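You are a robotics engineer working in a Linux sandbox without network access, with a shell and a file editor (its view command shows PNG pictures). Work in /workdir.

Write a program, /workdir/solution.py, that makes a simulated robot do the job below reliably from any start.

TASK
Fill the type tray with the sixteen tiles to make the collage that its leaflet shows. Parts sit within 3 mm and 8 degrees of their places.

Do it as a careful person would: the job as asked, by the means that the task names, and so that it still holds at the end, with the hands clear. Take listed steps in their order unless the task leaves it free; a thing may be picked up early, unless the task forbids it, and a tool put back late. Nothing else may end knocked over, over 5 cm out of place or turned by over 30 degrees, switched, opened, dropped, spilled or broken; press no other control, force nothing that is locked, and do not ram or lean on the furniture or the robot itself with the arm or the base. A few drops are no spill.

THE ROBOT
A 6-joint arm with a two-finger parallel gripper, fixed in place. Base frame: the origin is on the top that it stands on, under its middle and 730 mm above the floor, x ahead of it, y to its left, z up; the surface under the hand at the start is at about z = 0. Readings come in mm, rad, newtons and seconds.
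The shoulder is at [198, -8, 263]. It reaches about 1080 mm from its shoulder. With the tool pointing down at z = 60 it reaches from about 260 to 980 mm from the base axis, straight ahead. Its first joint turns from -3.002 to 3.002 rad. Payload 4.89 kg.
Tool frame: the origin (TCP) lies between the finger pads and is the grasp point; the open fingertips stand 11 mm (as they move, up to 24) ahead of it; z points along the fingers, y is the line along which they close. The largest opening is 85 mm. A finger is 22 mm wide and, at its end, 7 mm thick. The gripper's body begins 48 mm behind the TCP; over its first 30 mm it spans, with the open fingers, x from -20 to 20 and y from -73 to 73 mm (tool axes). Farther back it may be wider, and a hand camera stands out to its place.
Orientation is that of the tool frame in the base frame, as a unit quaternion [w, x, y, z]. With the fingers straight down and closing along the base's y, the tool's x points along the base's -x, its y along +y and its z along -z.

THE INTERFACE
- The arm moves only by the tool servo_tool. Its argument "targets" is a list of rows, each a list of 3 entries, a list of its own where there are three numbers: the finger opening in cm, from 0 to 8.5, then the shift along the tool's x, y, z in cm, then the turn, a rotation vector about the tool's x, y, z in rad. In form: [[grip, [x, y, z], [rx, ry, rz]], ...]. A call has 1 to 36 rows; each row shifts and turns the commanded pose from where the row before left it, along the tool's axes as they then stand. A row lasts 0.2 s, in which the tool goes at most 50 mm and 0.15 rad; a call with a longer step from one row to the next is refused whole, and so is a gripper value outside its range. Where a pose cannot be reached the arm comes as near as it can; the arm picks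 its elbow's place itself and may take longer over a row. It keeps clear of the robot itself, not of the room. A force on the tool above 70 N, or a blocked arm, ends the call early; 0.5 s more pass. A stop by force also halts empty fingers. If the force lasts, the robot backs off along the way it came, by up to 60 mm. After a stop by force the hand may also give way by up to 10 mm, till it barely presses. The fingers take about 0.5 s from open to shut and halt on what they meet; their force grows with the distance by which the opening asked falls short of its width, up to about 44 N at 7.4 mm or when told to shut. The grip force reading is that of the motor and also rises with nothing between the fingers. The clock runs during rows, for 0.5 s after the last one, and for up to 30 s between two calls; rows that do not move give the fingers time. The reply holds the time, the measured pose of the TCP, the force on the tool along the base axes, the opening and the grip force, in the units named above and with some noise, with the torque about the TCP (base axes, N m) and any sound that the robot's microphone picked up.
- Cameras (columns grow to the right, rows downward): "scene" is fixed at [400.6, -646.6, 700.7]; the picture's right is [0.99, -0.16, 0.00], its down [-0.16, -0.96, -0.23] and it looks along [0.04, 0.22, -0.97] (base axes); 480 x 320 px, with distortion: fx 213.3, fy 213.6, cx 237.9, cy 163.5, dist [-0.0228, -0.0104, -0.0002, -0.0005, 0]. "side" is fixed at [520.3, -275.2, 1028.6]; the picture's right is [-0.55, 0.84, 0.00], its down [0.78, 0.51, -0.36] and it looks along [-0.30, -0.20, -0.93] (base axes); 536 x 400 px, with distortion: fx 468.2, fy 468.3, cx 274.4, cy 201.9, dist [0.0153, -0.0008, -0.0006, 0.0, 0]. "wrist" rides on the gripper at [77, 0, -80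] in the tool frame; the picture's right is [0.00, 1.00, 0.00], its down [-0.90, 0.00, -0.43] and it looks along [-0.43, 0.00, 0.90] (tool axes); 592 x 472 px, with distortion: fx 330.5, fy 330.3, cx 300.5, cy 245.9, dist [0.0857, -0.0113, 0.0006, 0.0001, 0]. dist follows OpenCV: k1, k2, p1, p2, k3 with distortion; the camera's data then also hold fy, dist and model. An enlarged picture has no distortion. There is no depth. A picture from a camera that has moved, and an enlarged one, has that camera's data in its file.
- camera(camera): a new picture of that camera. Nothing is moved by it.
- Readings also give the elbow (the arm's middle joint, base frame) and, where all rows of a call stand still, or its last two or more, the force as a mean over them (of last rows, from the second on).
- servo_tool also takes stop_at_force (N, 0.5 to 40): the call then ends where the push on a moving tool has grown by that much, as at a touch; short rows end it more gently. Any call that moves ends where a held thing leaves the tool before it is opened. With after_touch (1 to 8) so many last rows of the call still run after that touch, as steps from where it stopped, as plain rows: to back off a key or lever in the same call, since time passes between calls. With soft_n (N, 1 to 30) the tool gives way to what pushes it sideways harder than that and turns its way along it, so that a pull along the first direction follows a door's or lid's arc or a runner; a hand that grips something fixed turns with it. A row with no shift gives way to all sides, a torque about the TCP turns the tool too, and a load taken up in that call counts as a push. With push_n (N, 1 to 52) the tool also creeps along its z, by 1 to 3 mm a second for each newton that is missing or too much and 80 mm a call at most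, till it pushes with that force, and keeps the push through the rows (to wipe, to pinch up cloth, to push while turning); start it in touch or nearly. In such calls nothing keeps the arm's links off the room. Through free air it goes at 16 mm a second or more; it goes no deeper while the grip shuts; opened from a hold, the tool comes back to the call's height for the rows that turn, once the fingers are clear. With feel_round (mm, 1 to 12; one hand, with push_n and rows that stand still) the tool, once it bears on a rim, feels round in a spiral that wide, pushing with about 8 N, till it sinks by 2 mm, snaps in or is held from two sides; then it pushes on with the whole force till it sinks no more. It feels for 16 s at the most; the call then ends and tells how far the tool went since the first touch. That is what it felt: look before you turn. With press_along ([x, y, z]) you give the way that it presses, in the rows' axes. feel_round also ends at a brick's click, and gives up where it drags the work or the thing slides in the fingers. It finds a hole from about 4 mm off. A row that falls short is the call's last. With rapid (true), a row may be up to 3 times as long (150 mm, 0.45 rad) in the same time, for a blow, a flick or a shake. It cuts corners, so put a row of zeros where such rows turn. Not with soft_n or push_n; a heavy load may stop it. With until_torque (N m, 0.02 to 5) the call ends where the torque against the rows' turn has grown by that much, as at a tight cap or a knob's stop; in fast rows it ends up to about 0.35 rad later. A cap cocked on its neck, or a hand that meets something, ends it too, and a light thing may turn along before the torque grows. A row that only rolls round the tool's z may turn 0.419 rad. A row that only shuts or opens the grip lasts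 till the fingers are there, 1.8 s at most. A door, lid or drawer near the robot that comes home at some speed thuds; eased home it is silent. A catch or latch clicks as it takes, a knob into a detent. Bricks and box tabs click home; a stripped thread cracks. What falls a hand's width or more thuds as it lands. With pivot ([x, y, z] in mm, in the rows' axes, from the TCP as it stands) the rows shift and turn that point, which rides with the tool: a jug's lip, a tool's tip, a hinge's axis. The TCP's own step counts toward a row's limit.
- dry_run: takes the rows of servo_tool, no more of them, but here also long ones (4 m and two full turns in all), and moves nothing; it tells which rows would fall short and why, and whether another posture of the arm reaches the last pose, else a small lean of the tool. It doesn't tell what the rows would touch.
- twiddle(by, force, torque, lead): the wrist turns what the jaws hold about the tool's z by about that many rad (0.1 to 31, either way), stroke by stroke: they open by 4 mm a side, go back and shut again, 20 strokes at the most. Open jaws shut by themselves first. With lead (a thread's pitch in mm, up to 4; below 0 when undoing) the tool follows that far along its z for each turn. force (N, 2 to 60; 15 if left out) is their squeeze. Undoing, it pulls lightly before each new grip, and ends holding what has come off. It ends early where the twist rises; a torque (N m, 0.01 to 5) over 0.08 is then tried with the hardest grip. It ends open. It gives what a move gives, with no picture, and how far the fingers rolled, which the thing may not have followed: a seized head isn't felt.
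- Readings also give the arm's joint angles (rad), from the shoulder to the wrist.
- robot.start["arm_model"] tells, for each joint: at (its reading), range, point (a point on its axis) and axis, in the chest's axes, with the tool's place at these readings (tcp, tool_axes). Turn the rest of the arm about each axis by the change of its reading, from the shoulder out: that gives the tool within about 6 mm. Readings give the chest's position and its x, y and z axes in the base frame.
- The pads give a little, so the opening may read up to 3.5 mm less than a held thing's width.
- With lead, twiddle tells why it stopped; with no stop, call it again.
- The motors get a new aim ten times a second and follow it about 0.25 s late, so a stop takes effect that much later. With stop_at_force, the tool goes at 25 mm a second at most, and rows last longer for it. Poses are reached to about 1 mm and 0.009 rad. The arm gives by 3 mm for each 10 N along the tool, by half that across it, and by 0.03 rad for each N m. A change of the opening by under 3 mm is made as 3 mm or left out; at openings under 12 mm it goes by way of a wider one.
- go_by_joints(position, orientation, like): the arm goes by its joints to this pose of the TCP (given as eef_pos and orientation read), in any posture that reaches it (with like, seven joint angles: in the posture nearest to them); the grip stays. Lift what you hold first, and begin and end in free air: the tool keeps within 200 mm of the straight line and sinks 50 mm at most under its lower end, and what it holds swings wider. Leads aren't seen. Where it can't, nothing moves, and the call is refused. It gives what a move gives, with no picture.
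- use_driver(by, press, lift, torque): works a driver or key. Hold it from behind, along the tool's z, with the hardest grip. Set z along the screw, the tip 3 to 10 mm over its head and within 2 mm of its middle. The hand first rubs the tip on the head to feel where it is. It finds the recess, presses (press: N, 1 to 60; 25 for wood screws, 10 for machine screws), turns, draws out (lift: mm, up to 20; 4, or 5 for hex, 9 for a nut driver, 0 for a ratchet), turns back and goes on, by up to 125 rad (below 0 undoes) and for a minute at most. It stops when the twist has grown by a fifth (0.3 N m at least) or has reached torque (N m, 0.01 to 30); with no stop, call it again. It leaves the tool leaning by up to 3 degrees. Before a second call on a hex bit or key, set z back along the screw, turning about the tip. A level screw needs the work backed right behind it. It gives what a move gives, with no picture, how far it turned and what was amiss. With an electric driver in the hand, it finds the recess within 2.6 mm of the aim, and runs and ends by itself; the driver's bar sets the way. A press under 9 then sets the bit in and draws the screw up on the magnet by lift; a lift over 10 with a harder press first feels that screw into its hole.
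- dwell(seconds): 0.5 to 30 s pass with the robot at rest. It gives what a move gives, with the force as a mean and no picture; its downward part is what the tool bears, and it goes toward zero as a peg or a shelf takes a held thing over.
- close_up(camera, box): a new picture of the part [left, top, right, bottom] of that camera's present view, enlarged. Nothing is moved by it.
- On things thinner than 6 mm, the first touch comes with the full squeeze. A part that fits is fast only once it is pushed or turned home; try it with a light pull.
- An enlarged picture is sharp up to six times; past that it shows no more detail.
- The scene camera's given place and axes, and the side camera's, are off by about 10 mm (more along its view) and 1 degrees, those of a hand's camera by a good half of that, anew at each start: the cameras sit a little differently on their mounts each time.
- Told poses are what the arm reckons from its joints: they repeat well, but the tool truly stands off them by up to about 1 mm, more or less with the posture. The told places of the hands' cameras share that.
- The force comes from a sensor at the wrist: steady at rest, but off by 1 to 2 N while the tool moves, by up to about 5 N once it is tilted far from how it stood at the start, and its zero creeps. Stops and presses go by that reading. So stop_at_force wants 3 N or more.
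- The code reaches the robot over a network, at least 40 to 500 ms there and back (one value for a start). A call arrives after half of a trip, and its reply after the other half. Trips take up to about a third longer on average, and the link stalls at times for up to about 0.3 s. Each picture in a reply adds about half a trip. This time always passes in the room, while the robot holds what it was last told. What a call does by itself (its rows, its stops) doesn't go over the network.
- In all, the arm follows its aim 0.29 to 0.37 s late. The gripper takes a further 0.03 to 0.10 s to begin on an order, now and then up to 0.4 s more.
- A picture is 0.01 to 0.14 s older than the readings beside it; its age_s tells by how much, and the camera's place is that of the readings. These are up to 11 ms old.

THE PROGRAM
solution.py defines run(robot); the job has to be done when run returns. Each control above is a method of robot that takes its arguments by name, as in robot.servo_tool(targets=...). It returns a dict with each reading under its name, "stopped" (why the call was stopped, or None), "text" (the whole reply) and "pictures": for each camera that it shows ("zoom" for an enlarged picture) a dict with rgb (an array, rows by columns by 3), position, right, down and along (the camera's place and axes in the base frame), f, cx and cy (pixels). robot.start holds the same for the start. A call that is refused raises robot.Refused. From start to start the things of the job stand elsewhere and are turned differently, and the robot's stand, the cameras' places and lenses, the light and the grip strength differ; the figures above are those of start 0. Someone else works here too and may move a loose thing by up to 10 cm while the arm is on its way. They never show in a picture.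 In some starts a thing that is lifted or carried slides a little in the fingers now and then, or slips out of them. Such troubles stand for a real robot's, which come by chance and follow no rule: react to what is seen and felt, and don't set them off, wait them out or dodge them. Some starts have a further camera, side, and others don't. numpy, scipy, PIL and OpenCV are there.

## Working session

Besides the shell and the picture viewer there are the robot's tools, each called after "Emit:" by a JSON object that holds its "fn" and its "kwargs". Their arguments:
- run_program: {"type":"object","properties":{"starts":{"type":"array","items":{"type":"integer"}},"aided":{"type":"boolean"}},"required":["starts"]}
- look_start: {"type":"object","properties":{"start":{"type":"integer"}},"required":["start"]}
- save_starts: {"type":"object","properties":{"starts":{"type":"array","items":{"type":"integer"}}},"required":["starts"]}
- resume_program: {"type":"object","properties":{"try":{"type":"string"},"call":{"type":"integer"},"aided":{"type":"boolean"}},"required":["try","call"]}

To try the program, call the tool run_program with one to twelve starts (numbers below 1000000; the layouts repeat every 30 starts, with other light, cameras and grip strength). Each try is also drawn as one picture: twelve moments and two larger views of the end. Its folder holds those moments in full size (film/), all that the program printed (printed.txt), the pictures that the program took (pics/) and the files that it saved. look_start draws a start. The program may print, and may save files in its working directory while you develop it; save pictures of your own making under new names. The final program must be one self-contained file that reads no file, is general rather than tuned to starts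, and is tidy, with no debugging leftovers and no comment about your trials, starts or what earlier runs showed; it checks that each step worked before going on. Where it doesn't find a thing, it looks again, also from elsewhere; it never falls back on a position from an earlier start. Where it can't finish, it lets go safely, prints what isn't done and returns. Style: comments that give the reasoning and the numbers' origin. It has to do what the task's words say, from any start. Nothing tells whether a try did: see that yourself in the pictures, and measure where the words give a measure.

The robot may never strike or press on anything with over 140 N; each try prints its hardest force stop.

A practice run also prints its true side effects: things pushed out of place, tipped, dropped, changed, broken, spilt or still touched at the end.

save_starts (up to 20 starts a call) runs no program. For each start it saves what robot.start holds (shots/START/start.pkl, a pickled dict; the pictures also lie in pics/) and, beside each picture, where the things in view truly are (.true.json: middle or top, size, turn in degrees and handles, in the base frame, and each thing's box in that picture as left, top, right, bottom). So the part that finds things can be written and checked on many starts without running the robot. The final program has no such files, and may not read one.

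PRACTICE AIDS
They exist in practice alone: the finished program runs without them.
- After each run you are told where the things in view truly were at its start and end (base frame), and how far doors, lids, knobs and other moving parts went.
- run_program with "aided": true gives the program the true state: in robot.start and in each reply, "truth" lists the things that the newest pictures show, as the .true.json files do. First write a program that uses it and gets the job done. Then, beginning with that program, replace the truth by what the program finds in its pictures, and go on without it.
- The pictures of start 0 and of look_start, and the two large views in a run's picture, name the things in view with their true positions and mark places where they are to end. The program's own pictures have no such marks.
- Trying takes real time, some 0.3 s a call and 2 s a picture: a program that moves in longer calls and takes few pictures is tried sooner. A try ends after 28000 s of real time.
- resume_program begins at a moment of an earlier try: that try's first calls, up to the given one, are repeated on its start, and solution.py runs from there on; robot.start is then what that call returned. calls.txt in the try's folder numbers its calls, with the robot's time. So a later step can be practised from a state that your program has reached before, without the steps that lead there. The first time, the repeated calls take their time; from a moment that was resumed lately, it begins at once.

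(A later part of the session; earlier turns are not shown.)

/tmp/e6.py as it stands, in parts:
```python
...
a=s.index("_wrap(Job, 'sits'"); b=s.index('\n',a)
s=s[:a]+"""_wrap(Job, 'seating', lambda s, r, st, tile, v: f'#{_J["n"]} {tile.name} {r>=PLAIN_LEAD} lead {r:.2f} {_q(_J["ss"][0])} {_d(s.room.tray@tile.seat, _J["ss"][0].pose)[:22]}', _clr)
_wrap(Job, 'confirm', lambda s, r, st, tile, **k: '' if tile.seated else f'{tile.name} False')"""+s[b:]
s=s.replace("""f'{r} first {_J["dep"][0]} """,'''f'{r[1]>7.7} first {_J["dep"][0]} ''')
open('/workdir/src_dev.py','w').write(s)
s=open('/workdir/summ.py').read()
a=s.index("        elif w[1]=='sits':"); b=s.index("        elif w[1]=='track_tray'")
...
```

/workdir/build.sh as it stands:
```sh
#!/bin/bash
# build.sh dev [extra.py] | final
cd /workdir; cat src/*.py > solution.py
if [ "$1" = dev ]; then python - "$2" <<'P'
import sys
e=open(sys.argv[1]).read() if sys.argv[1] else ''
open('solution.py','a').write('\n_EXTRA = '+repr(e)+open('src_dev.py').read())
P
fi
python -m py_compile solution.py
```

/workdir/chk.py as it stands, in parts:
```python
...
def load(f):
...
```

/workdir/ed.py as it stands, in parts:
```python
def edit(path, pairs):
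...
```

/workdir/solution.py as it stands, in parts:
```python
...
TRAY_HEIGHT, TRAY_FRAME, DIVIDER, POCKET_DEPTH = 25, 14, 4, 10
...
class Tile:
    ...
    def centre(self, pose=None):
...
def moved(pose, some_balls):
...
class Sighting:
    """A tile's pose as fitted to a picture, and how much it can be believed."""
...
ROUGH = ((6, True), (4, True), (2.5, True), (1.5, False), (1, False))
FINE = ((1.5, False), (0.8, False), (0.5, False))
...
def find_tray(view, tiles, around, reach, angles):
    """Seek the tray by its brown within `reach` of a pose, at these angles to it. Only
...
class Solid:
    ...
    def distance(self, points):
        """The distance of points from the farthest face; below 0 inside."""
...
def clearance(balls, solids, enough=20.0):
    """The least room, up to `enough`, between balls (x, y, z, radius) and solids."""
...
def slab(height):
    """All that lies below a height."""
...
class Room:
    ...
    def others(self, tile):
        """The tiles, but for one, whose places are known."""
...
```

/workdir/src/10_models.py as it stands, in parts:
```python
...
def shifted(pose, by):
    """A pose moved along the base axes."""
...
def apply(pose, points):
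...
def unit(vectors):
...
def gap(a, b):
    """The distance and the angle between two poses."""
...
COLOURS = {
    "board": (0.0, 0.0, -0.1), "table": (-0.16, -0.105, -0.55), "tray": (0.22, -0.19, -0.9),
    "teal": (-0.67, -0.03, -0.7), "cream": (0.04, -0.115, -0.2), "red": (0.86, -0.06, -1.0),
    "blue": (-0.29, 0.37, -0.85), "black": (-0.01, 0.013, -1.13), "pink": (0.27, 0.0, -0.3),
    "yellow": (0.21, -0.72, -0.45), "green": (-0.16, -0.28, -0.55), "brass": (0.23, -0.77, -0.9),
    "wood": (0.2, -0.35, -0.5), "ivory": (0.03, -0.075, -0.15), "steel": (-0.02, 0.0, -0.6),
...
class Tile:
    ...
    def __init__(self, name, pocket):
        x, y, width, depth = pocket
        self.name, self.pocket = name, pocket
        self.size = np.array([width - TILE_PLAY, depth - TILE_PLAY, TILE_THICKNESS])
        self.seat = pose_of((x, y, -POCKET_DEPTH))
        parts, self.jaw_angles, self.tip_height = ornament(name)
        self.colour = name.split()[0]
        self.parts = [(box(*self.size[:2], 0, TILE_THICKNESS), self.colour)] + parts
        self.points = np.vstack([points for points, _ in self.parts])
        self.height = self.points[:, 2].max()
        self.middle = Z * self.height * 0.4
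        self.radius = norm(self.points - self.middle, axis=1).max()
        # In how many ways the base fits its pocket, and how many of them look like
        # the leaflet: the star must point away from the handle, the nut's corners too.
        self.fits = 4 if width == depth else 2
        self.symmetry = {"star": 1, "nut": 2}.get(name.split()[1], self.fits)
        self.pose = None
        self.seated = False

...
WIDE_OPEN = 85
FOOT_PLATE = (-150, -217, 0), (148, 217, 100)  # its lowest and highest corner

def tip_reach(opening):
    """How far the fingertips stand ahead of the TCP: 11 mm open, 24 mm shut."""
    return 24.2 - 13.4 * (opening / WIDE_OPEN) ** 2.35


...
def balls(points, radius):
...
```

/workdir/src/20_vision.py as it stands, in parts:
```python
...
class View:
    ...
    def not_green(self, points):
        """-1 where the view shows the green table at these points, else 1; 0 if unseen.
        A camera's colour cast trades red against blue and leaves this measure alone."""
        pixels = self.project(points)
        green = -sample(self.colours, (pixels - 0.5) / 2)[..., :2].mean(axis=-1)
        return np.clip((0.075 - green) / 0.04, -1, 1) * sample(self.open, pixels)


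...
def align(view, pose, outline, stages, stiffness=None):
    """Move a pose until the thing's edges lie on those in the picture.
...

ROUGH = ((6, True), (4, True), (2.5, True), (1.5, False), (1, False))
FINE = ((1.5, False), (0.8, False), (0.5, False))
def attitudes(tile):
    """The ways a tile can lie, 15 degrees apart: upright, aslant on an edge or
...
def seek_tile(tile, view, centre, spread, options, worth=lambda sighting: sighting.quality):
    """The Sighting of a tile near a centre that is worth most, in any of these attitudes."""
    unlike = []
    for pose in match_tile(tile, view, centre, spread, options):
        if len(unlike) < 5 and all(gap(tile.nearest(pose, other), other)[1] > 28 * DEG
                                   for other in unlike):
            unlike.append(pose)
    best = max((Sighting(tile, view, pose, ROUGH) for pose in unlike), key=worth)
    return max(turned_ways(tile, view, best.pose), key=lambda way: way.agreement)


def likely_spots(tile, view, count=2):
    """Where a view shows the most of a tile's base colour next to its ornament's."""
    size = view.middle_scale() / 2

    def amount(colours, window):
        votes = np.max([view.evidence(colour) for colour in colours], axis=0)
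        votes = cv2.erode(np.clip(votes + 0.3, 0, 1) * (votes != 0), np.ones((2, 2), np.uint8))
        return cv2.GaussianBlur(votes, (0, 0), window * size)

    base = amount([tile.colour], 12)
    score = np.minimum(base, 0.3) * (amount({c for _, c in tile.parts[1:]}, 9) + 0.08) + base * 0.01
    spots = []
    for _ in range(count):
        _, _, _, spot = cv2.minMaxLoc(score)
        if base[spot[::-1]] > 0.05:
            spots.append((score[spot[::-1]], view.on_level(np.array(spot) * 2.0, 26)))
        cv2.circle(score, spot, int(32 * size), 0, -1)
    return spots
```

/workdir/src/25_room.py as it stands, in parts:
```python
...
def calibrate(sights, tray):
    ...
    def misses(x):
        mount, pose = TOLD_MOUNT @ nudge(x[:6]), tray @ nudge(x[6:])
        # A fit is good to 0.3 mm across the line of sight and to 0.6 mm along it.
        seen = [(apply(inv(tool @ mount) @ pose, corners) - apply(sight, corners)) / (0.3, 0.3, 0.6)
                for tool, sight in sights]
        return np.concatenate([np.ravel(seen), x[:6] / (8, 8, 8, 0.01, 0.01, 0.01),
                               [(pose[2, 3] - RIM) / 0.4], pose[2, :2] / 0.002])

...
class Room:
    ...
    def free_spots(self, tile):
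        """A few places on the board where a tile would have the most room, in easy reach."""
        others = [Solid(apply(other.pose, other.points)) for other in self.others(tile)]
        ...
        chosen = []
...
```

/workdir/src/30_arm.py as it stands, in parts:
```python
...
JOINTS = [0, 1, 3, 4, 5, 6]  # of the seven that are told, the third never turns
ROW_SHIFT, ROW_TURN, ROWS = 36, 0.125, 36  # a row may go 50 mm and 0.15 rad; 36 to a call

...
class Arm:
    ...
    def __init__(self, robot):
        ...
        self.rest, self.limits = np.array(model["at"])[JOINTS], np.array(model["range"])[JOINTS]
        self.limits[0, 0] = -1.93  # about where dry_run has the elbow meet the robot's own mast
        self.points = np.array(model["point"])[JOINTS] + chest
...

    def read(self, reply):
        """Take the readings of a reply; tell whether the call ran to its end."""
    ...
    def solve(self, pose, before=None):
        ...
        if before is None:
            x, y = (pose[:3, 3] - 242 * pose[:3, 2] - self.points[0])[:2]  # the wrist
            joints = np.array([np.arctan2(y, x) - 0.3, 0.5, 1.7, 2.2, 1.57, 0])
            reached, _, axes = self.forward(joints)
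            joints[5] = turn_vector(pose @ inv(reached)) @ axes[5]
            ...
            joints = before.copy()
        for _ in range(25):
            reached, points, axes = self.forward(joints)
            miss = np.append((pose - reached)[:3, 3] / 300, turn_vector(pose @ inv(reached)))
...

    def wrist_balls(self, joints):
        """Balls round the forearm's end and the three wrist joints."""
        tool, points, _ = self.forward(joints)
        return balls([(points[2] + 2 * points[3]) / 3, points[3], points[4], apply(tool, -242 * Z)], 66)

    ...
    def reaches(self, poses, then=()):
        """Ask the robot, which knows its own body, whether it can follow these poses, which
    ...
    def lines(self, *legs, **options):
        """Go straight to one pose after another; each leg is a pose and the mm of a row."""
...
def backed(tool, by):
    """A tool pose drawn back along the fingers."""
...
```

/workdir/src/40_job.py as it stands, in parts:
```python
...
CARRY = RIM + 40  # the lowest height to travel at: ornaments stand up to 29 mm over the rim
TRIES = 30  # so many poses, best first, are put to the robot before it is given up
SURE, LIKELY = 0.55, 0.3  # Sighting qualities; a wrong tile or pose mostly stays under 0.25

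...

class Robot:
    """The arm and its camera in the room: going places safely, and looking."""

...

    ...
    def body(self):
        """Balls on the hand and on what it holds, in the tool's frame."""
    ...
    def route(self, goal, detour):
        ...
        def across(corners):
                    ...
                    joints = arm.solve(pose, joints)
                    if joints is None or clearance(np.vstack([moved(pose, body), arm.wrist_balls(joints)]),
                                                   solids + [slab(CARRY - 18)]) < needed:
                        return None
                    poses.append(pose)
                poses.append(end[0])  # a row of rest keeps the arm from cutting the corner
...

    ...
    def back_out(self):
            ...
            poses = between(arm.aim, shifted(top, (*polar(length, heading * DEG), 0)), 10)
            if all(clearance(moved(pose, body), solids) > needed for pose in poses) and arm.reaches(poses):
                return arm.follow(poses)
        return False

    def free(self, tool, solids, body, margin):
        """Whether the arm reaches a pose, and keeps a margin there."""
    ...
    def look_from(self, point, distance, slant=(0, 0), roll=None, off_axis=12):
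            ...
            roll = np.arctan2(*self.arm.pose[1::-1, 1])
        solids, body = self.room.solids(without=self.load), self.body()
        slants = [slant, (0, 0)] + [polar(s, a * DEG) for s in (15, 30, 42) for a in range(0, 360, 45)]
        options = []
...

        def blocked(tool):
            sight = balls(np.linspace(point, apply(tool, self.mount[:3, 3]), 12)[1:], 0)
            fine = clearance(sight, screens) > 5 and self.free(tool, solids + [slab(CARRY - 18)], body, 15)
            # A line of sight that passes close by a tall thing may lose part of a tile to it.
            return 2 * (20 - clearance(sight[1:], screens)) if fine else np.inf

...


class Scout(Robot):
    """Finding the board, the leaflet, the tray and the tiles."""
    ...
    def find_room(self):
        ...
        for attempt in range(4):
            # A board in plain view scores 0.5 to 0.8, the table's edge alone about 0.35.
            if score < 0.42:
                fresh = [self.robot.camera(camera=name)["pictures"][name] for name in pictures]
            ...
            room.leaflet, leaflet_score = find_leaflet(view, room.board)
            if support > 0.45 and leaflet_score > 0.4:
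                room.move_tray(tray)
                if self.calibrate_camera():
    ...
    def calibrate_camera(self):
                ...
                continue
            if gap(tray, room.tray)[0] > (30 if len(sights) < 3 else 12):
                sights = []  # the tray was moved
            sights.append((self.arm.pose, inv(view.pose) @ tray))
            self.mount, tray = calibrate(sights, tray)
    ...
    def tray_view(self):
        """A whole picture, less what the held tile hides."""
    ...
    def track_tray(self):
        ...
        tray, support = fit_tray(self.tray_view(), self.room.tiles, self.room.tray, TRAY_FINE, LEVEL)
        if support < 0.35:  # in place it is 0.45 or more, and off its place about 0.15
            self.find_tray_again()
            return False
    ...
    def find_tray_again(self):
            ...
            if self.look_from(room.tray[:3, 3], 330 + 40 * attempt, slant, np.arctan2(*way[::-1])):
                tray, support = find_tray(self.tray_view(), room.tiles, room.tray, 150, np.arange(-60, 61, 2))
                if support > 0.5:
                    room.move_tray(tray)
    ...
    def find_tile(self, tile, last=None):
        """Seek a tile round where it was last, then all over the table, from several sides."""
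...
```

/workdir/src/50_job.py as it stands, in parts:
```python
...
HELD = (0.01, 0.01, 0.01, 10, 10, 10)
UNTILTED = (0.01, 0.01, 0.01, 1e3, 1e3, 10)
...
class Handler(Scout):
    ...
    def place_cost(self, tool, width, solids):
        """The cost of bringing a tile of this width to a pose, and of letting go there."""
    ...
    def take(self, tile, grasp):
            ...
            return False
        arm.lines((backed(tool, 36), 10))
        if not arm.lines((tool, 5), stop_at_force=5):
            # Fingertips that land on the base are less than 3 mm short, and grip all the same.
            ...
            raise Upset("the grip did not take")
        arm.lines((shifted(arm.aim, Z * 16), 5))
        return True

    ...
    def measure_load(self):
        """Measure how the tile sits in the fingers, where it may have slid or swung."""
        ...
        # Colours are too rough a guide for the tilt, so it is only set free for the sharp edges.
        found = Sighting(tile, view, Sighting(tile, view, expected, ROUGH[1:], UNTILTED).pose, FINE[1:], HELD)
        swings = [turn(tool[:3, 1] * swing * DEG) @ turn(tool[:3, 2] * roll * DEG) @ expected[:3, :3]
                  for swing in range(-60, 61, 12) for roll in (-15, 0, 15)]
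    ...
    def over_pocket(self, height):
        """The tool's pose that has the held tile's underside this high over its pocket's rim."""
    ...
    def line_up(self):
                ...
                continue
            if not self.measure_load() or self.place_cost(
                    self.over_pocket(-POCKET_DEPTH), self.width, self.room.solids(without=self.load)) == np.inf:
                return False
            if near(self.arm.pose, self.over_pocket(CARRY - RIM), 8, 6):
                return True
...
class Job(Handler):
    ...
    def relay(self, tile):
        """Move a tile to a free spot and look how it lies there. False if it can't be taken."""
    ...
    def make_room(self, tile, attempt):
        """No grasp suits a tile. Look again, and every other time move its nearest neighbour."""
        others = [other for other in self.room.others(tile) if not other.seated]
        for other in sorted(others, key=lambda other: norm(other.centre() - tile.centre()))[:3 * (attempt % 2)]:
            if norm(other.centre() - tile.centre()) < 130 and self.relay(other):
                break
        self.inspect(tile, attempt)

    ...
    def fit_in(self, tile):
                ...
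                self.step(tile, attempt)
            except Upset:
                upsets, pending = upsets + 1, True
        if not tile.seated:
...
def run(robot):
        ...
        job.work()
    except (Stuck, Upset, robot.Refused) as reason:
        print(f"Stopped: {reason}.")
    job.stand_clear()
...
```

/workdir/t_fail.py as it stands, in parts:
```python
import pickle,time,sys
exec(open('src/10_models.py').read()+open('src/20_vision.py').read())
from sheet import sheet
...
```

View /workdir/v/a.png

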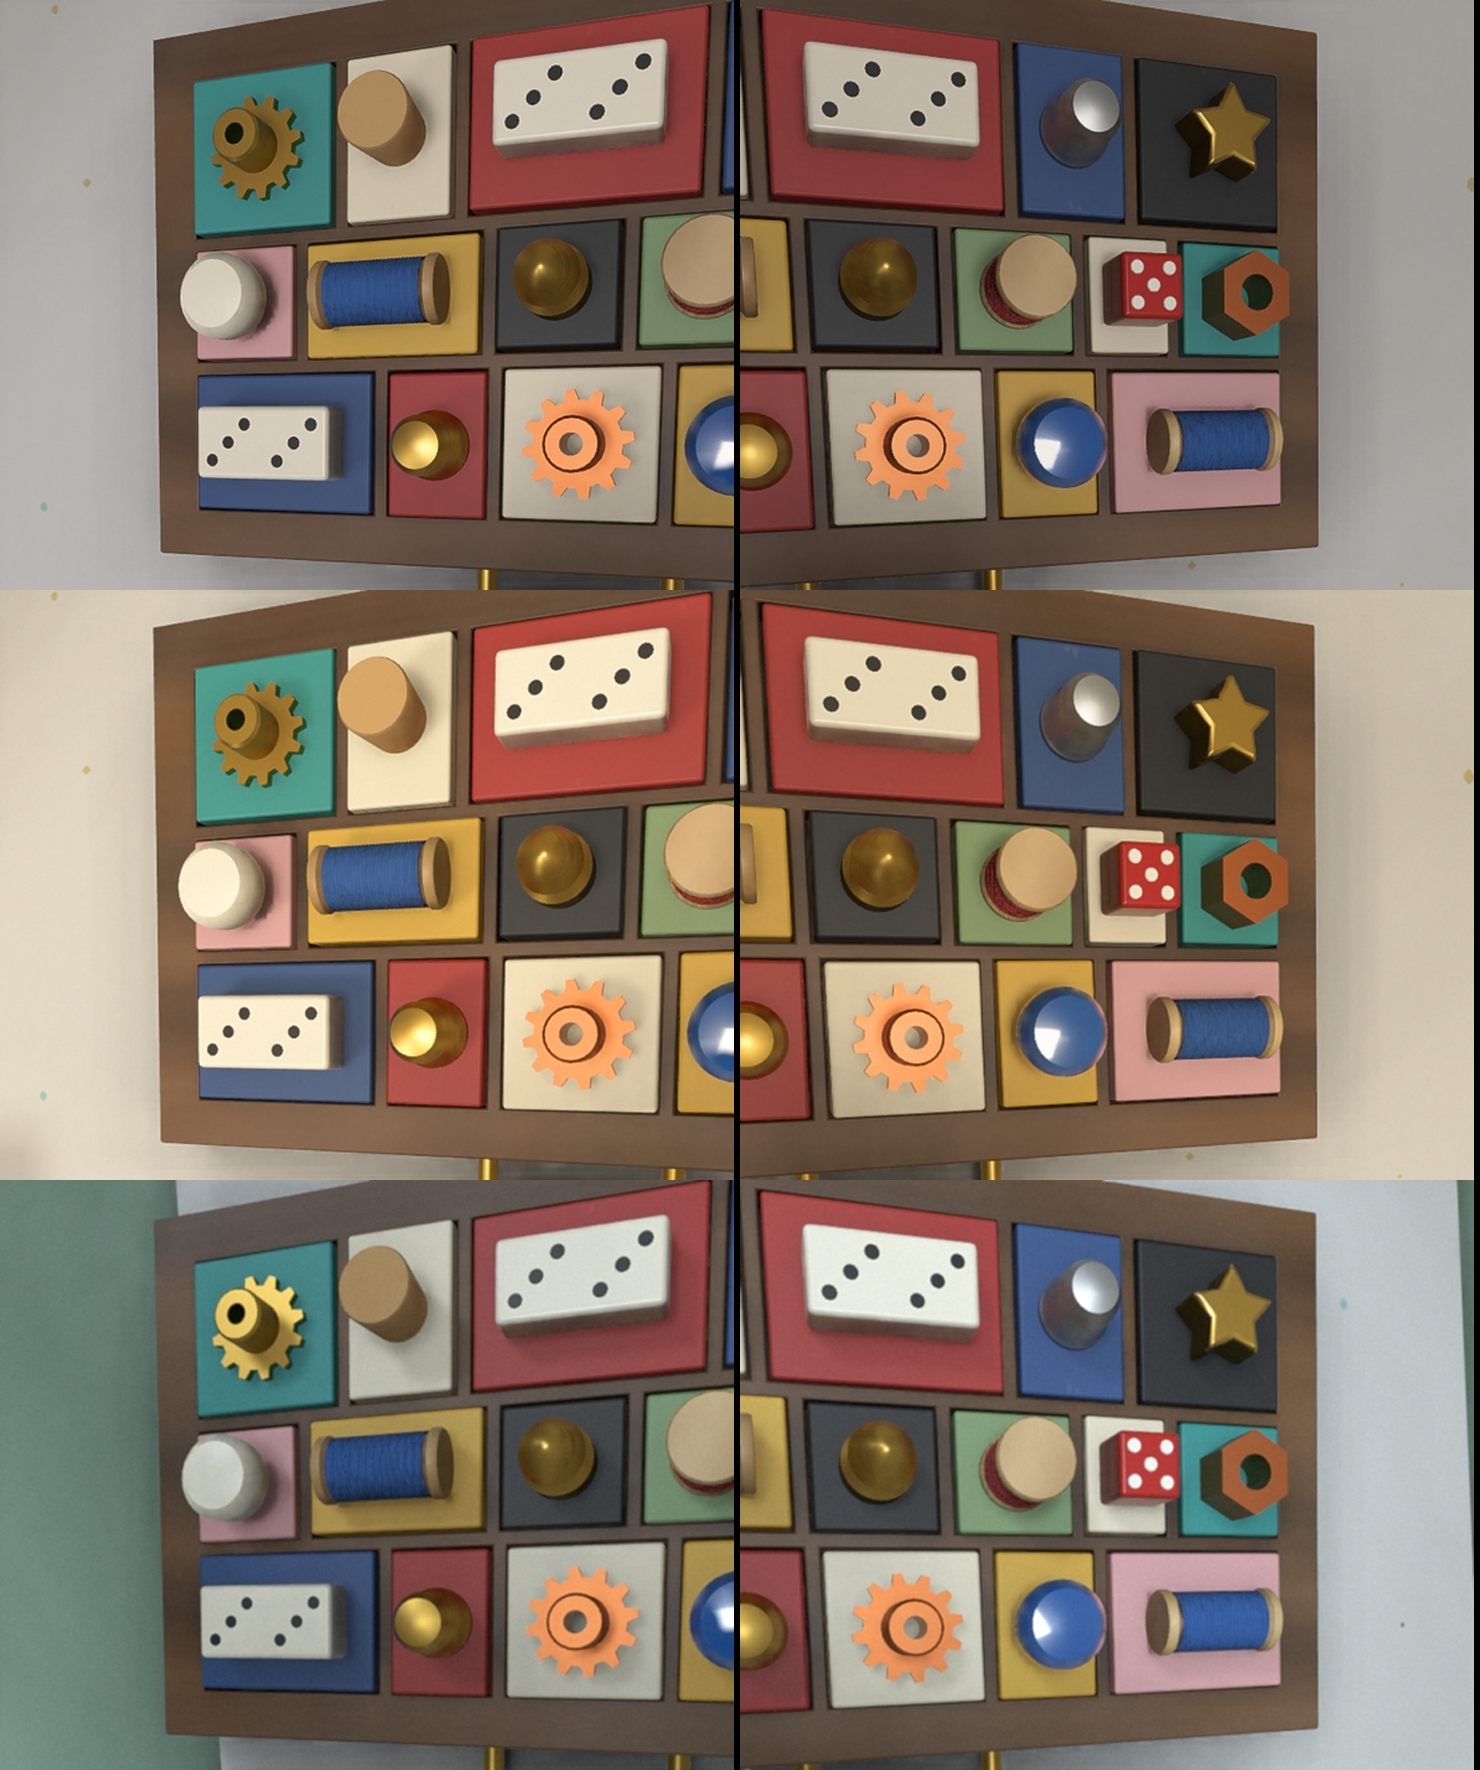

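```bash
cd /workdir && cp -r src src_019 && cat ed.py && python - <<'E'
exec(open('/workdir/ed.py').read())
edit('src/30_arm.py',[
("-1.93  # about where dry_run has the elbow meet the robot's own mast","-1.93  # farther round, the elbow meets the robot's own mast"),
])
edit('src/40_job.py',[
("SURE, LIKELY = 0.55, 0.3  # Sighting qualities; a wrong tile or pose mostly stays under 0.25",
 "# Sighting qualities. A wrong tile or pose may fit half the edges and half the colours: 0.25.\nSURE, LIKELY = 0.55, 0.3"),
("class Robot:\n","class Mover:\n"),
("class Scout(Robot):","class Scout(Mover):"),
("            # A board in plain view scores 0.5 to 0.8, the table's edge alone about 0.35.\n",
 "            # The table's edge can pass for one long side, which is 0.35 of the board's outline.\n"),
("        if support < 0.35:  # in place it is 0.45 or more, and off its place about 0.15\n",
 "        if support < 0.35:  # shade and blur can take half the edges; chance fits about a sixth\n"),
("""                tray, support = find_tray(self.tray_view(), room.tiles, room.tray, 150, np.arange(-60, 61, 2))
""","""                view = self.tray_view()
                tray, support = find_tray(view, room.tiles, room.tray, 150, np.arange(-60, 61, 2))
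"""),
("""                    if joints is None or clearance(np.vstack([moved(pose, body), arm.wrist_balls(joints)]),
                                                   solids + [slab(CARRY - 18)]) < needed:
                        return None
""","""                    if joints is None:
                        return None
                    swept = np.vstack([moved(pose, body), arm.wrist_balls(joints)])
                    if clearance(swept, solids + [FLOOR_OF_TRAVEL]) < needed:
                        return None
"""),
("""            if all(clearance(moved(pose, body), solids) > needed for pose in poses) and arm.reaches(poses):
""","""            least = min(clearance(moved(pose, body), solids) for pose in poses)
            if least > needed and arm.reaches(poses):
"""),
("""            fine = clearance(sight, screens) > 5 and self.free(tool, solids + [slab(CARRY - 18)], body, 15)
""","""            fine = clearance(sight, screens) > 5 and self.free(tool, solids, body, 15)
"""),
("""        solids, body = self.room.solids(without=self.load), self.body()
        slants""","""        solids, body = self.room.solids(without=self.load) + [FLOOR_OF_TRAVEL], self.body()
        slants"""),
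("TRIES = 30 ","FLOOR_OF_TRAVEL = slab(CARRY - 18)  # with its margin, it keeps the hand over any unseen tile\nTRIES = 30 "),
])
edit('src/50_job.py',[
("""        found = Sighting(tile, view, Sighting(tile, view, expected, ROUGH[1:], UNTILTED).pose, FINE[1:], HELD)
""","""        rough = Sighting(tile, view, expected, ROUGH[1:], UNTILTED)
        found = Sighting(tile, view, rough.pose, FINE[1:], HELD)
"""),
("""            if not self.measure_load() or self.place_cost(
                    self.over_pocket(-POCKET_DEPTH), self.width, self.room.solids(without=self.load)) == np.inf:
                return False
""","""            if not self.measure_load():
                return False
            solids = self.room.solids(without=self.load)
            if self.place_cost(self.over_pocket(-POCKET_DEPTH), self.width, solids) == np.inf:
                return False
"""),
("""        others = [other for other in self.room.others(tile) if not other.seated]
        for other in sorted(others, key=lambda other: norm(other.centre() - tile.centre()))[:3 * (attempt % 2)]:
            if norm(other.centre() - tile.centre()) < 130 and self.relay(other):
                break
""","""        def distance(other):
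            return norm(other.centre() - tile.centre())

        if attempt % 2:
            loose = [other for other in self.room.others(tile) if not other.seated]
            for other in sorted(loose, key=distance)[:3]:
                if distance(other) < 130 and self.relay(other):  # the hand is no wider than that
                    break
"""),
("""            except Upset:
                upsets, pending""","""            except Upset as reason:
                print(f"Looking again for the {tile.name} tile: {reason}.")
                upsets, pending"""),
("""    except (Stuck, Upset, robot.Refused) as reason:
""","""    except Exception as reason:  # whatever the trouble, the hand has to be left safe
"""),
])
E
sed -i 's/\bRobot\b/Mover/g' src_dev.py
./build.sh final; awk 'length>104 {print FNR": "length": "$0}' solution.py
python - <<'E'
import ast,re,collections
src=open('/workdir/solution.py').read(); t=ast.parse(src)
words=collections.Counter(re.findall(r'[A-Za-z_]\w*',re.sub(r'#.*','',src)))
defs=set()
for n in ast.walk(t):
    if isinstance(n,(ast.FunctionDef,ast.ClassDef)): defs.add(n.name)
    if isinstance(n,ast.Name) and isinstance(n.ctx,ast.Store): defs.add(n.id)
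    if isinstance(n,ast.Attribute) and isinstance(n.ctx,ast.Store): defs.add(n.attr)
    if isinstance(n,ast.alias): defs.add(n.asname or n.name)
print('once:',[d for d in defs if words[d]<2])
for f in ast.walk(t):
    if isinstance(f,ast.FunctionDef):
        st={n.id for n in ast.walk(f) if isinstance(n,ast.Name) and isinstance(n.ctx,ast.Store)}|{a.arg for a in f.args.args}
        ld={n.id for n in ast.walk(f) if isinstance(n,ast.Name) and isinstance(n.ctx,ast.Load)}
        u=st-ld-{'_','self'}
        if u: print(f.name,u)
E
grep -n -B3 '^# -----' solution.py | grep -v '^--$' | cut -c1-60 | head -70
```

```text
def edit(path, pairs):
    path='/workdir/'+path; s=open(path).read()
    for a,b in pairs:
        if isinstance(a,tuple):
            i=s.index(a[0]); j=s.index(a[1],i) if a[1] else len(s); s=s[:i]+b+s[j:]
        else:
            assert s.count(a)==1,(path,a,s.count(a)); s=s.replace(a,b)
    open(path,'w').write(s)
230: 106:         """The poses, from its seat, of a tile that has stayed on the rim: all round, or with one side."""
1803: 106:         hinge = unit(np.cross(self.held[:3, 2], -Z) + 1e-3 * Y) @ self.held[:3, :3]  # in the tile's frame
once: ['run']
26-from scipy.spatial import ConvexHull
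27-from scipy.spatial.transform import Rotation
28-
29:# -------------------------------------------------------
108-    return np.array([(*polar(r, a * DEG), z) for r, z in
109-
110-
111:# ------------------------------------------------------
251-    return tiles
252-
253-
254:# ------------------------------------------------------
305-    return np.column_stack([apply(pose, some_balls[:, :3
306-
307-
308:# ------------------------------------------------------
436-        return np.clip((0.075 - green) / 0.04, -1, 1) * 
437-
438-
439:# ------------------------------------------------------
545-    return pose, support
546-
547-
548:# ------------------------------------------------------
740-    return spots
741-
742-
743:# -------------------------------------------------- see
892-    return TOLD_MOUNT @ nudge(fit.x[:6]), tray @ nudge(f
893-
894-
895:# ------------------------------------------------------
1013-        return chosen[:4]
1014-
1015-
1016:# -----------------------------------------------------
1152-        self.follow([self.aim] * 2)
1153-
1154-
1155:# -----------------------------------------------------
1250-            heapq.heappush(queue, (cost + extra, k, Tru
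1251-
1252-
1253:# -----------------------------------------------------
1599-        elif not self.verify(tile, tile.pose, attempt):
1600-            self.find_tile(tile, tile.centre())
1601-
1602:# -----------------------------------------------------
1819-        raise Stuck(f"there is no place to set the {til
1820-
1821-
1822:# -----------------------------------------------------
```

```bash
cd /workdir && python - <<'E'
exec(open('/workdir/ed.py').read())
edit('src/10_models.py',[
("        self.middle = Z * self.height * 0.4\n","        self.middle = Z * self.height * 0.4  # the base is the bulk of it\n"),
('''"""The poses, from its seat, of a tile that has stayed on the rim: all round, or with one side."""''',
 '''"""The poses, from its seat, of a tile that rests on the rim all round or with one side."""'''),
("FOOT_PLATE = (-150, -217, 0), (148, 217, 100)  # its lowest and highest corner",
 "FOOT_PLATE = (-150, -217, 0), (148, 217, 100)  # lowest and highest corner of the robot's own foot"),
('''    """How far the fingertips stand ahead of the TCP: 11 mm open, 24 mm shut."""''',
 '''    """How far the fingertips stand ahead of the TCP: they swing on an arc, from the told
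    11 mm when open to 24 mm when shut."""'''),
])
edit('src/20_vision.py',[
('''        A camera's colour cast trades red against blue and leaves this measure alone."""''',
 '''        A camera's colour cast trades red against blue and leaves this measure alone. By
        COLOURS it is 0 for the board and 0.13 for the table, and the cut lies between them."""'''),
("ROUGH = ((6, True),","# Stages for align. Each reaches about as far as the one before may have missed.\nROUGH = ((6, True),"),
('''    """The Sighting of a tile near a centre that is worth most, in any of these attitudes."""''',
 '''    """The Sighting of a tile near a centre that is worth most, in any of these attitudes.
    Fitting is slow, so only the five best matches that lie two steps apart get a fit."""'''),
('''    """Where a view shows the most of a tile's base colour next to its ornament's."""''',
 '''    """Where a view shows the most of a tile's base colour next to its ornament's. The windows
    are about the radii of a small base and of an ornament, 26 mm is their middle's height."""'''),
])
edit('src/25_room.py',[
("        return np.concatenate([np.ravel(seen), x[:6]","        # The mount is told to about 6 mm and 0.6 degrees, and the tray lies level on the board.\n        return np.concatenate([np.ravel(seen), x[:6]"),
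('''        """A few places on the board where a tile would have the most room, in easy reach."""''',
 '''        """A few places on the board where a tile would have the most room. From 450 to 710 mm
        off the robot the hand can lean any way; 100 mm of room is all that it needs."""'''),
])
edit('src/30_arm.py',[
("ROW_SHIFT, ROW_TURN,","WRIST = 242  # by the arm's model, the last two joints' axes meet this far behind the TCP\nROW_SHIFT, ROW_TURN,"),
("(pose[:3, 3] - 242 * pose[:3, 2] - self.points[0])[:2]  # the wrist","(pose[:3, 3] - WRIST * pose[:3, 2] - self.points[0])[:2]"),
("0.5, 1.7, 2.2, 1.57, 0])\n","0.5, 1.7, 2.2, 1.57, 0])  # half stretched\n"),
("        return balls([(points[2] + 2 * points[3]) / 3, points[3], points[4], apply(tool, -242 * Z)], 66)",
 "        forearm = (points[2] + 2 * points[3]) / 3\n        return balls([forearm, points[3], points[4], apply(tool, -WRIST * Z)], 66)"),
("        for _ in range(25):\n","        for _ in range(25):  # Newton's method, in which 300 mm count as much as a rad\n"),
])
edit('src/40_job.py',[
("            if support > 0.45 and leaflet_score > 0.4:\n","            if support > 0.45 and leaflet_score > 0.4:  # tiles or fingers may hide half of either\n"),
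("            self.find_tile(tile, tile.centre())\n","            self.find_tile(tile, tile.centre())\n\n"),
("            if gap(tray, room.tray)[0] > (30 if len(sights) < 3 else 12):\n                sights = []  # the tray was moved\n",
 "            if gap(tray, room.tray)[0] > (30 if len(sights) < 3 else 12):\n                sights = []  # more than the mount's error explains, so the tray was moved\n"),
])
edit('src/50_job.py',[
("  # the hand is no wider than that","  # else it isn't in the hand's way"),
("        hinge = unit(np.cross(self.held[:3, 2], -Z) + 1e-3 * Y) @ self.held[:3, :3]  # in the tile's frame\n",
 "        # The line, in the tile's frame, about which it leans away from the fingers.\n        hinge = unit(np.cross(self.held[:3, 2], -Z) + 1e-3 * Y) @ self.held[:3, :3]\n"),
("        arm.lines((backed(tool, 36), 10))\n","        arm.lines((backed(tool, 36), 10))  # the tips are then still over the tallest ornament\n"),
("        arm.lines((shifted(arm.aim, Z * 16), 5))\n","        arm.lines((shifted(arm.aim, Z * 16), 5))  # slowly, till it is out of a pocket or a huddle\n"),
])
E
./build.sh final; awk 'length>105 {print FNR": "length": "$0}' solution.py; grep -n -i -E 'trial|debug|run [0-9]|start [0-9]|earlier run|open\(|pickle|truth' solution.py
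python - <<'E'
import pickle,numpy as np
d=pickle.load(open('/workdir/shots/3/start.pkl','rb')); m=d['arm_model']
P=np.array(m['point']);A=np.array(m['axis']);t=np.array(m['tcp'])
# where the last two axes meet
p,a,q,b=P[5],A[5],P[6],A[6]
s=np.linalg.lstsq(np.c_[a,-b],q-p,rcond=None)[0]; print(np.linalg.norm(p+s[0]*a-t), np.linalg.norm(p+s[0]*a-q-s[1]*b))
E
```

```text
242.00000346557573 0.009339447978284569
```

```bash
cd /workdir && python - <<'E'
exec(open('/workdir/ed.py').read())
edit('src/25_room.py',[("off the robot the hand can lean any way; 100 mm of room is all that it needs.","off the robot the hand is the freest to lean; 100 mm of room is all that it needs.")])
E
./build.sh final; tail -32 solution.py; grep -n "DEV WRAPPER" solution.py
```

```text
            self.review()
            if all(tile.seated for tile in self.room.tiles):
                return

    def empty_hand(self):
        """Put down what is held: on a free spot or, failing that, gently where the hand is."""
        arm = self.arm
        if self.load is not None and self.holding():
            try:
                self.set_down()
            except (Stuck, Upset):
                arm.lines((shifted(arm.aim, -Z * arm.aim[2, 3]), 3), stop_at_force=4)
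        if self.load is not None:
            self.let_go()

    def stand_clear(self):
        """Leave nothing in the hand, and the hand well above everything."""
        arm = self.arm
        self.empty_hand()
        arm.lines((self.raised(arm.aim, self.body(), CARRY + 70), 20))
        arm.grip(WIDE_OPEN)


def run(robot):
    job = Job(robot)
    try:
        job.work()
    except Exception as reason:  # whatever the trouble, the hand has to be left safe
        print(f"Stopped: {reason}.")
    job.stand_clear()
    left = [tile.name for tile in job.room.tiles if not tile.seated]
    print("Not in the tray: " + ", ".join(left) if left else "All sixteen tiles sit in the tray.")
```

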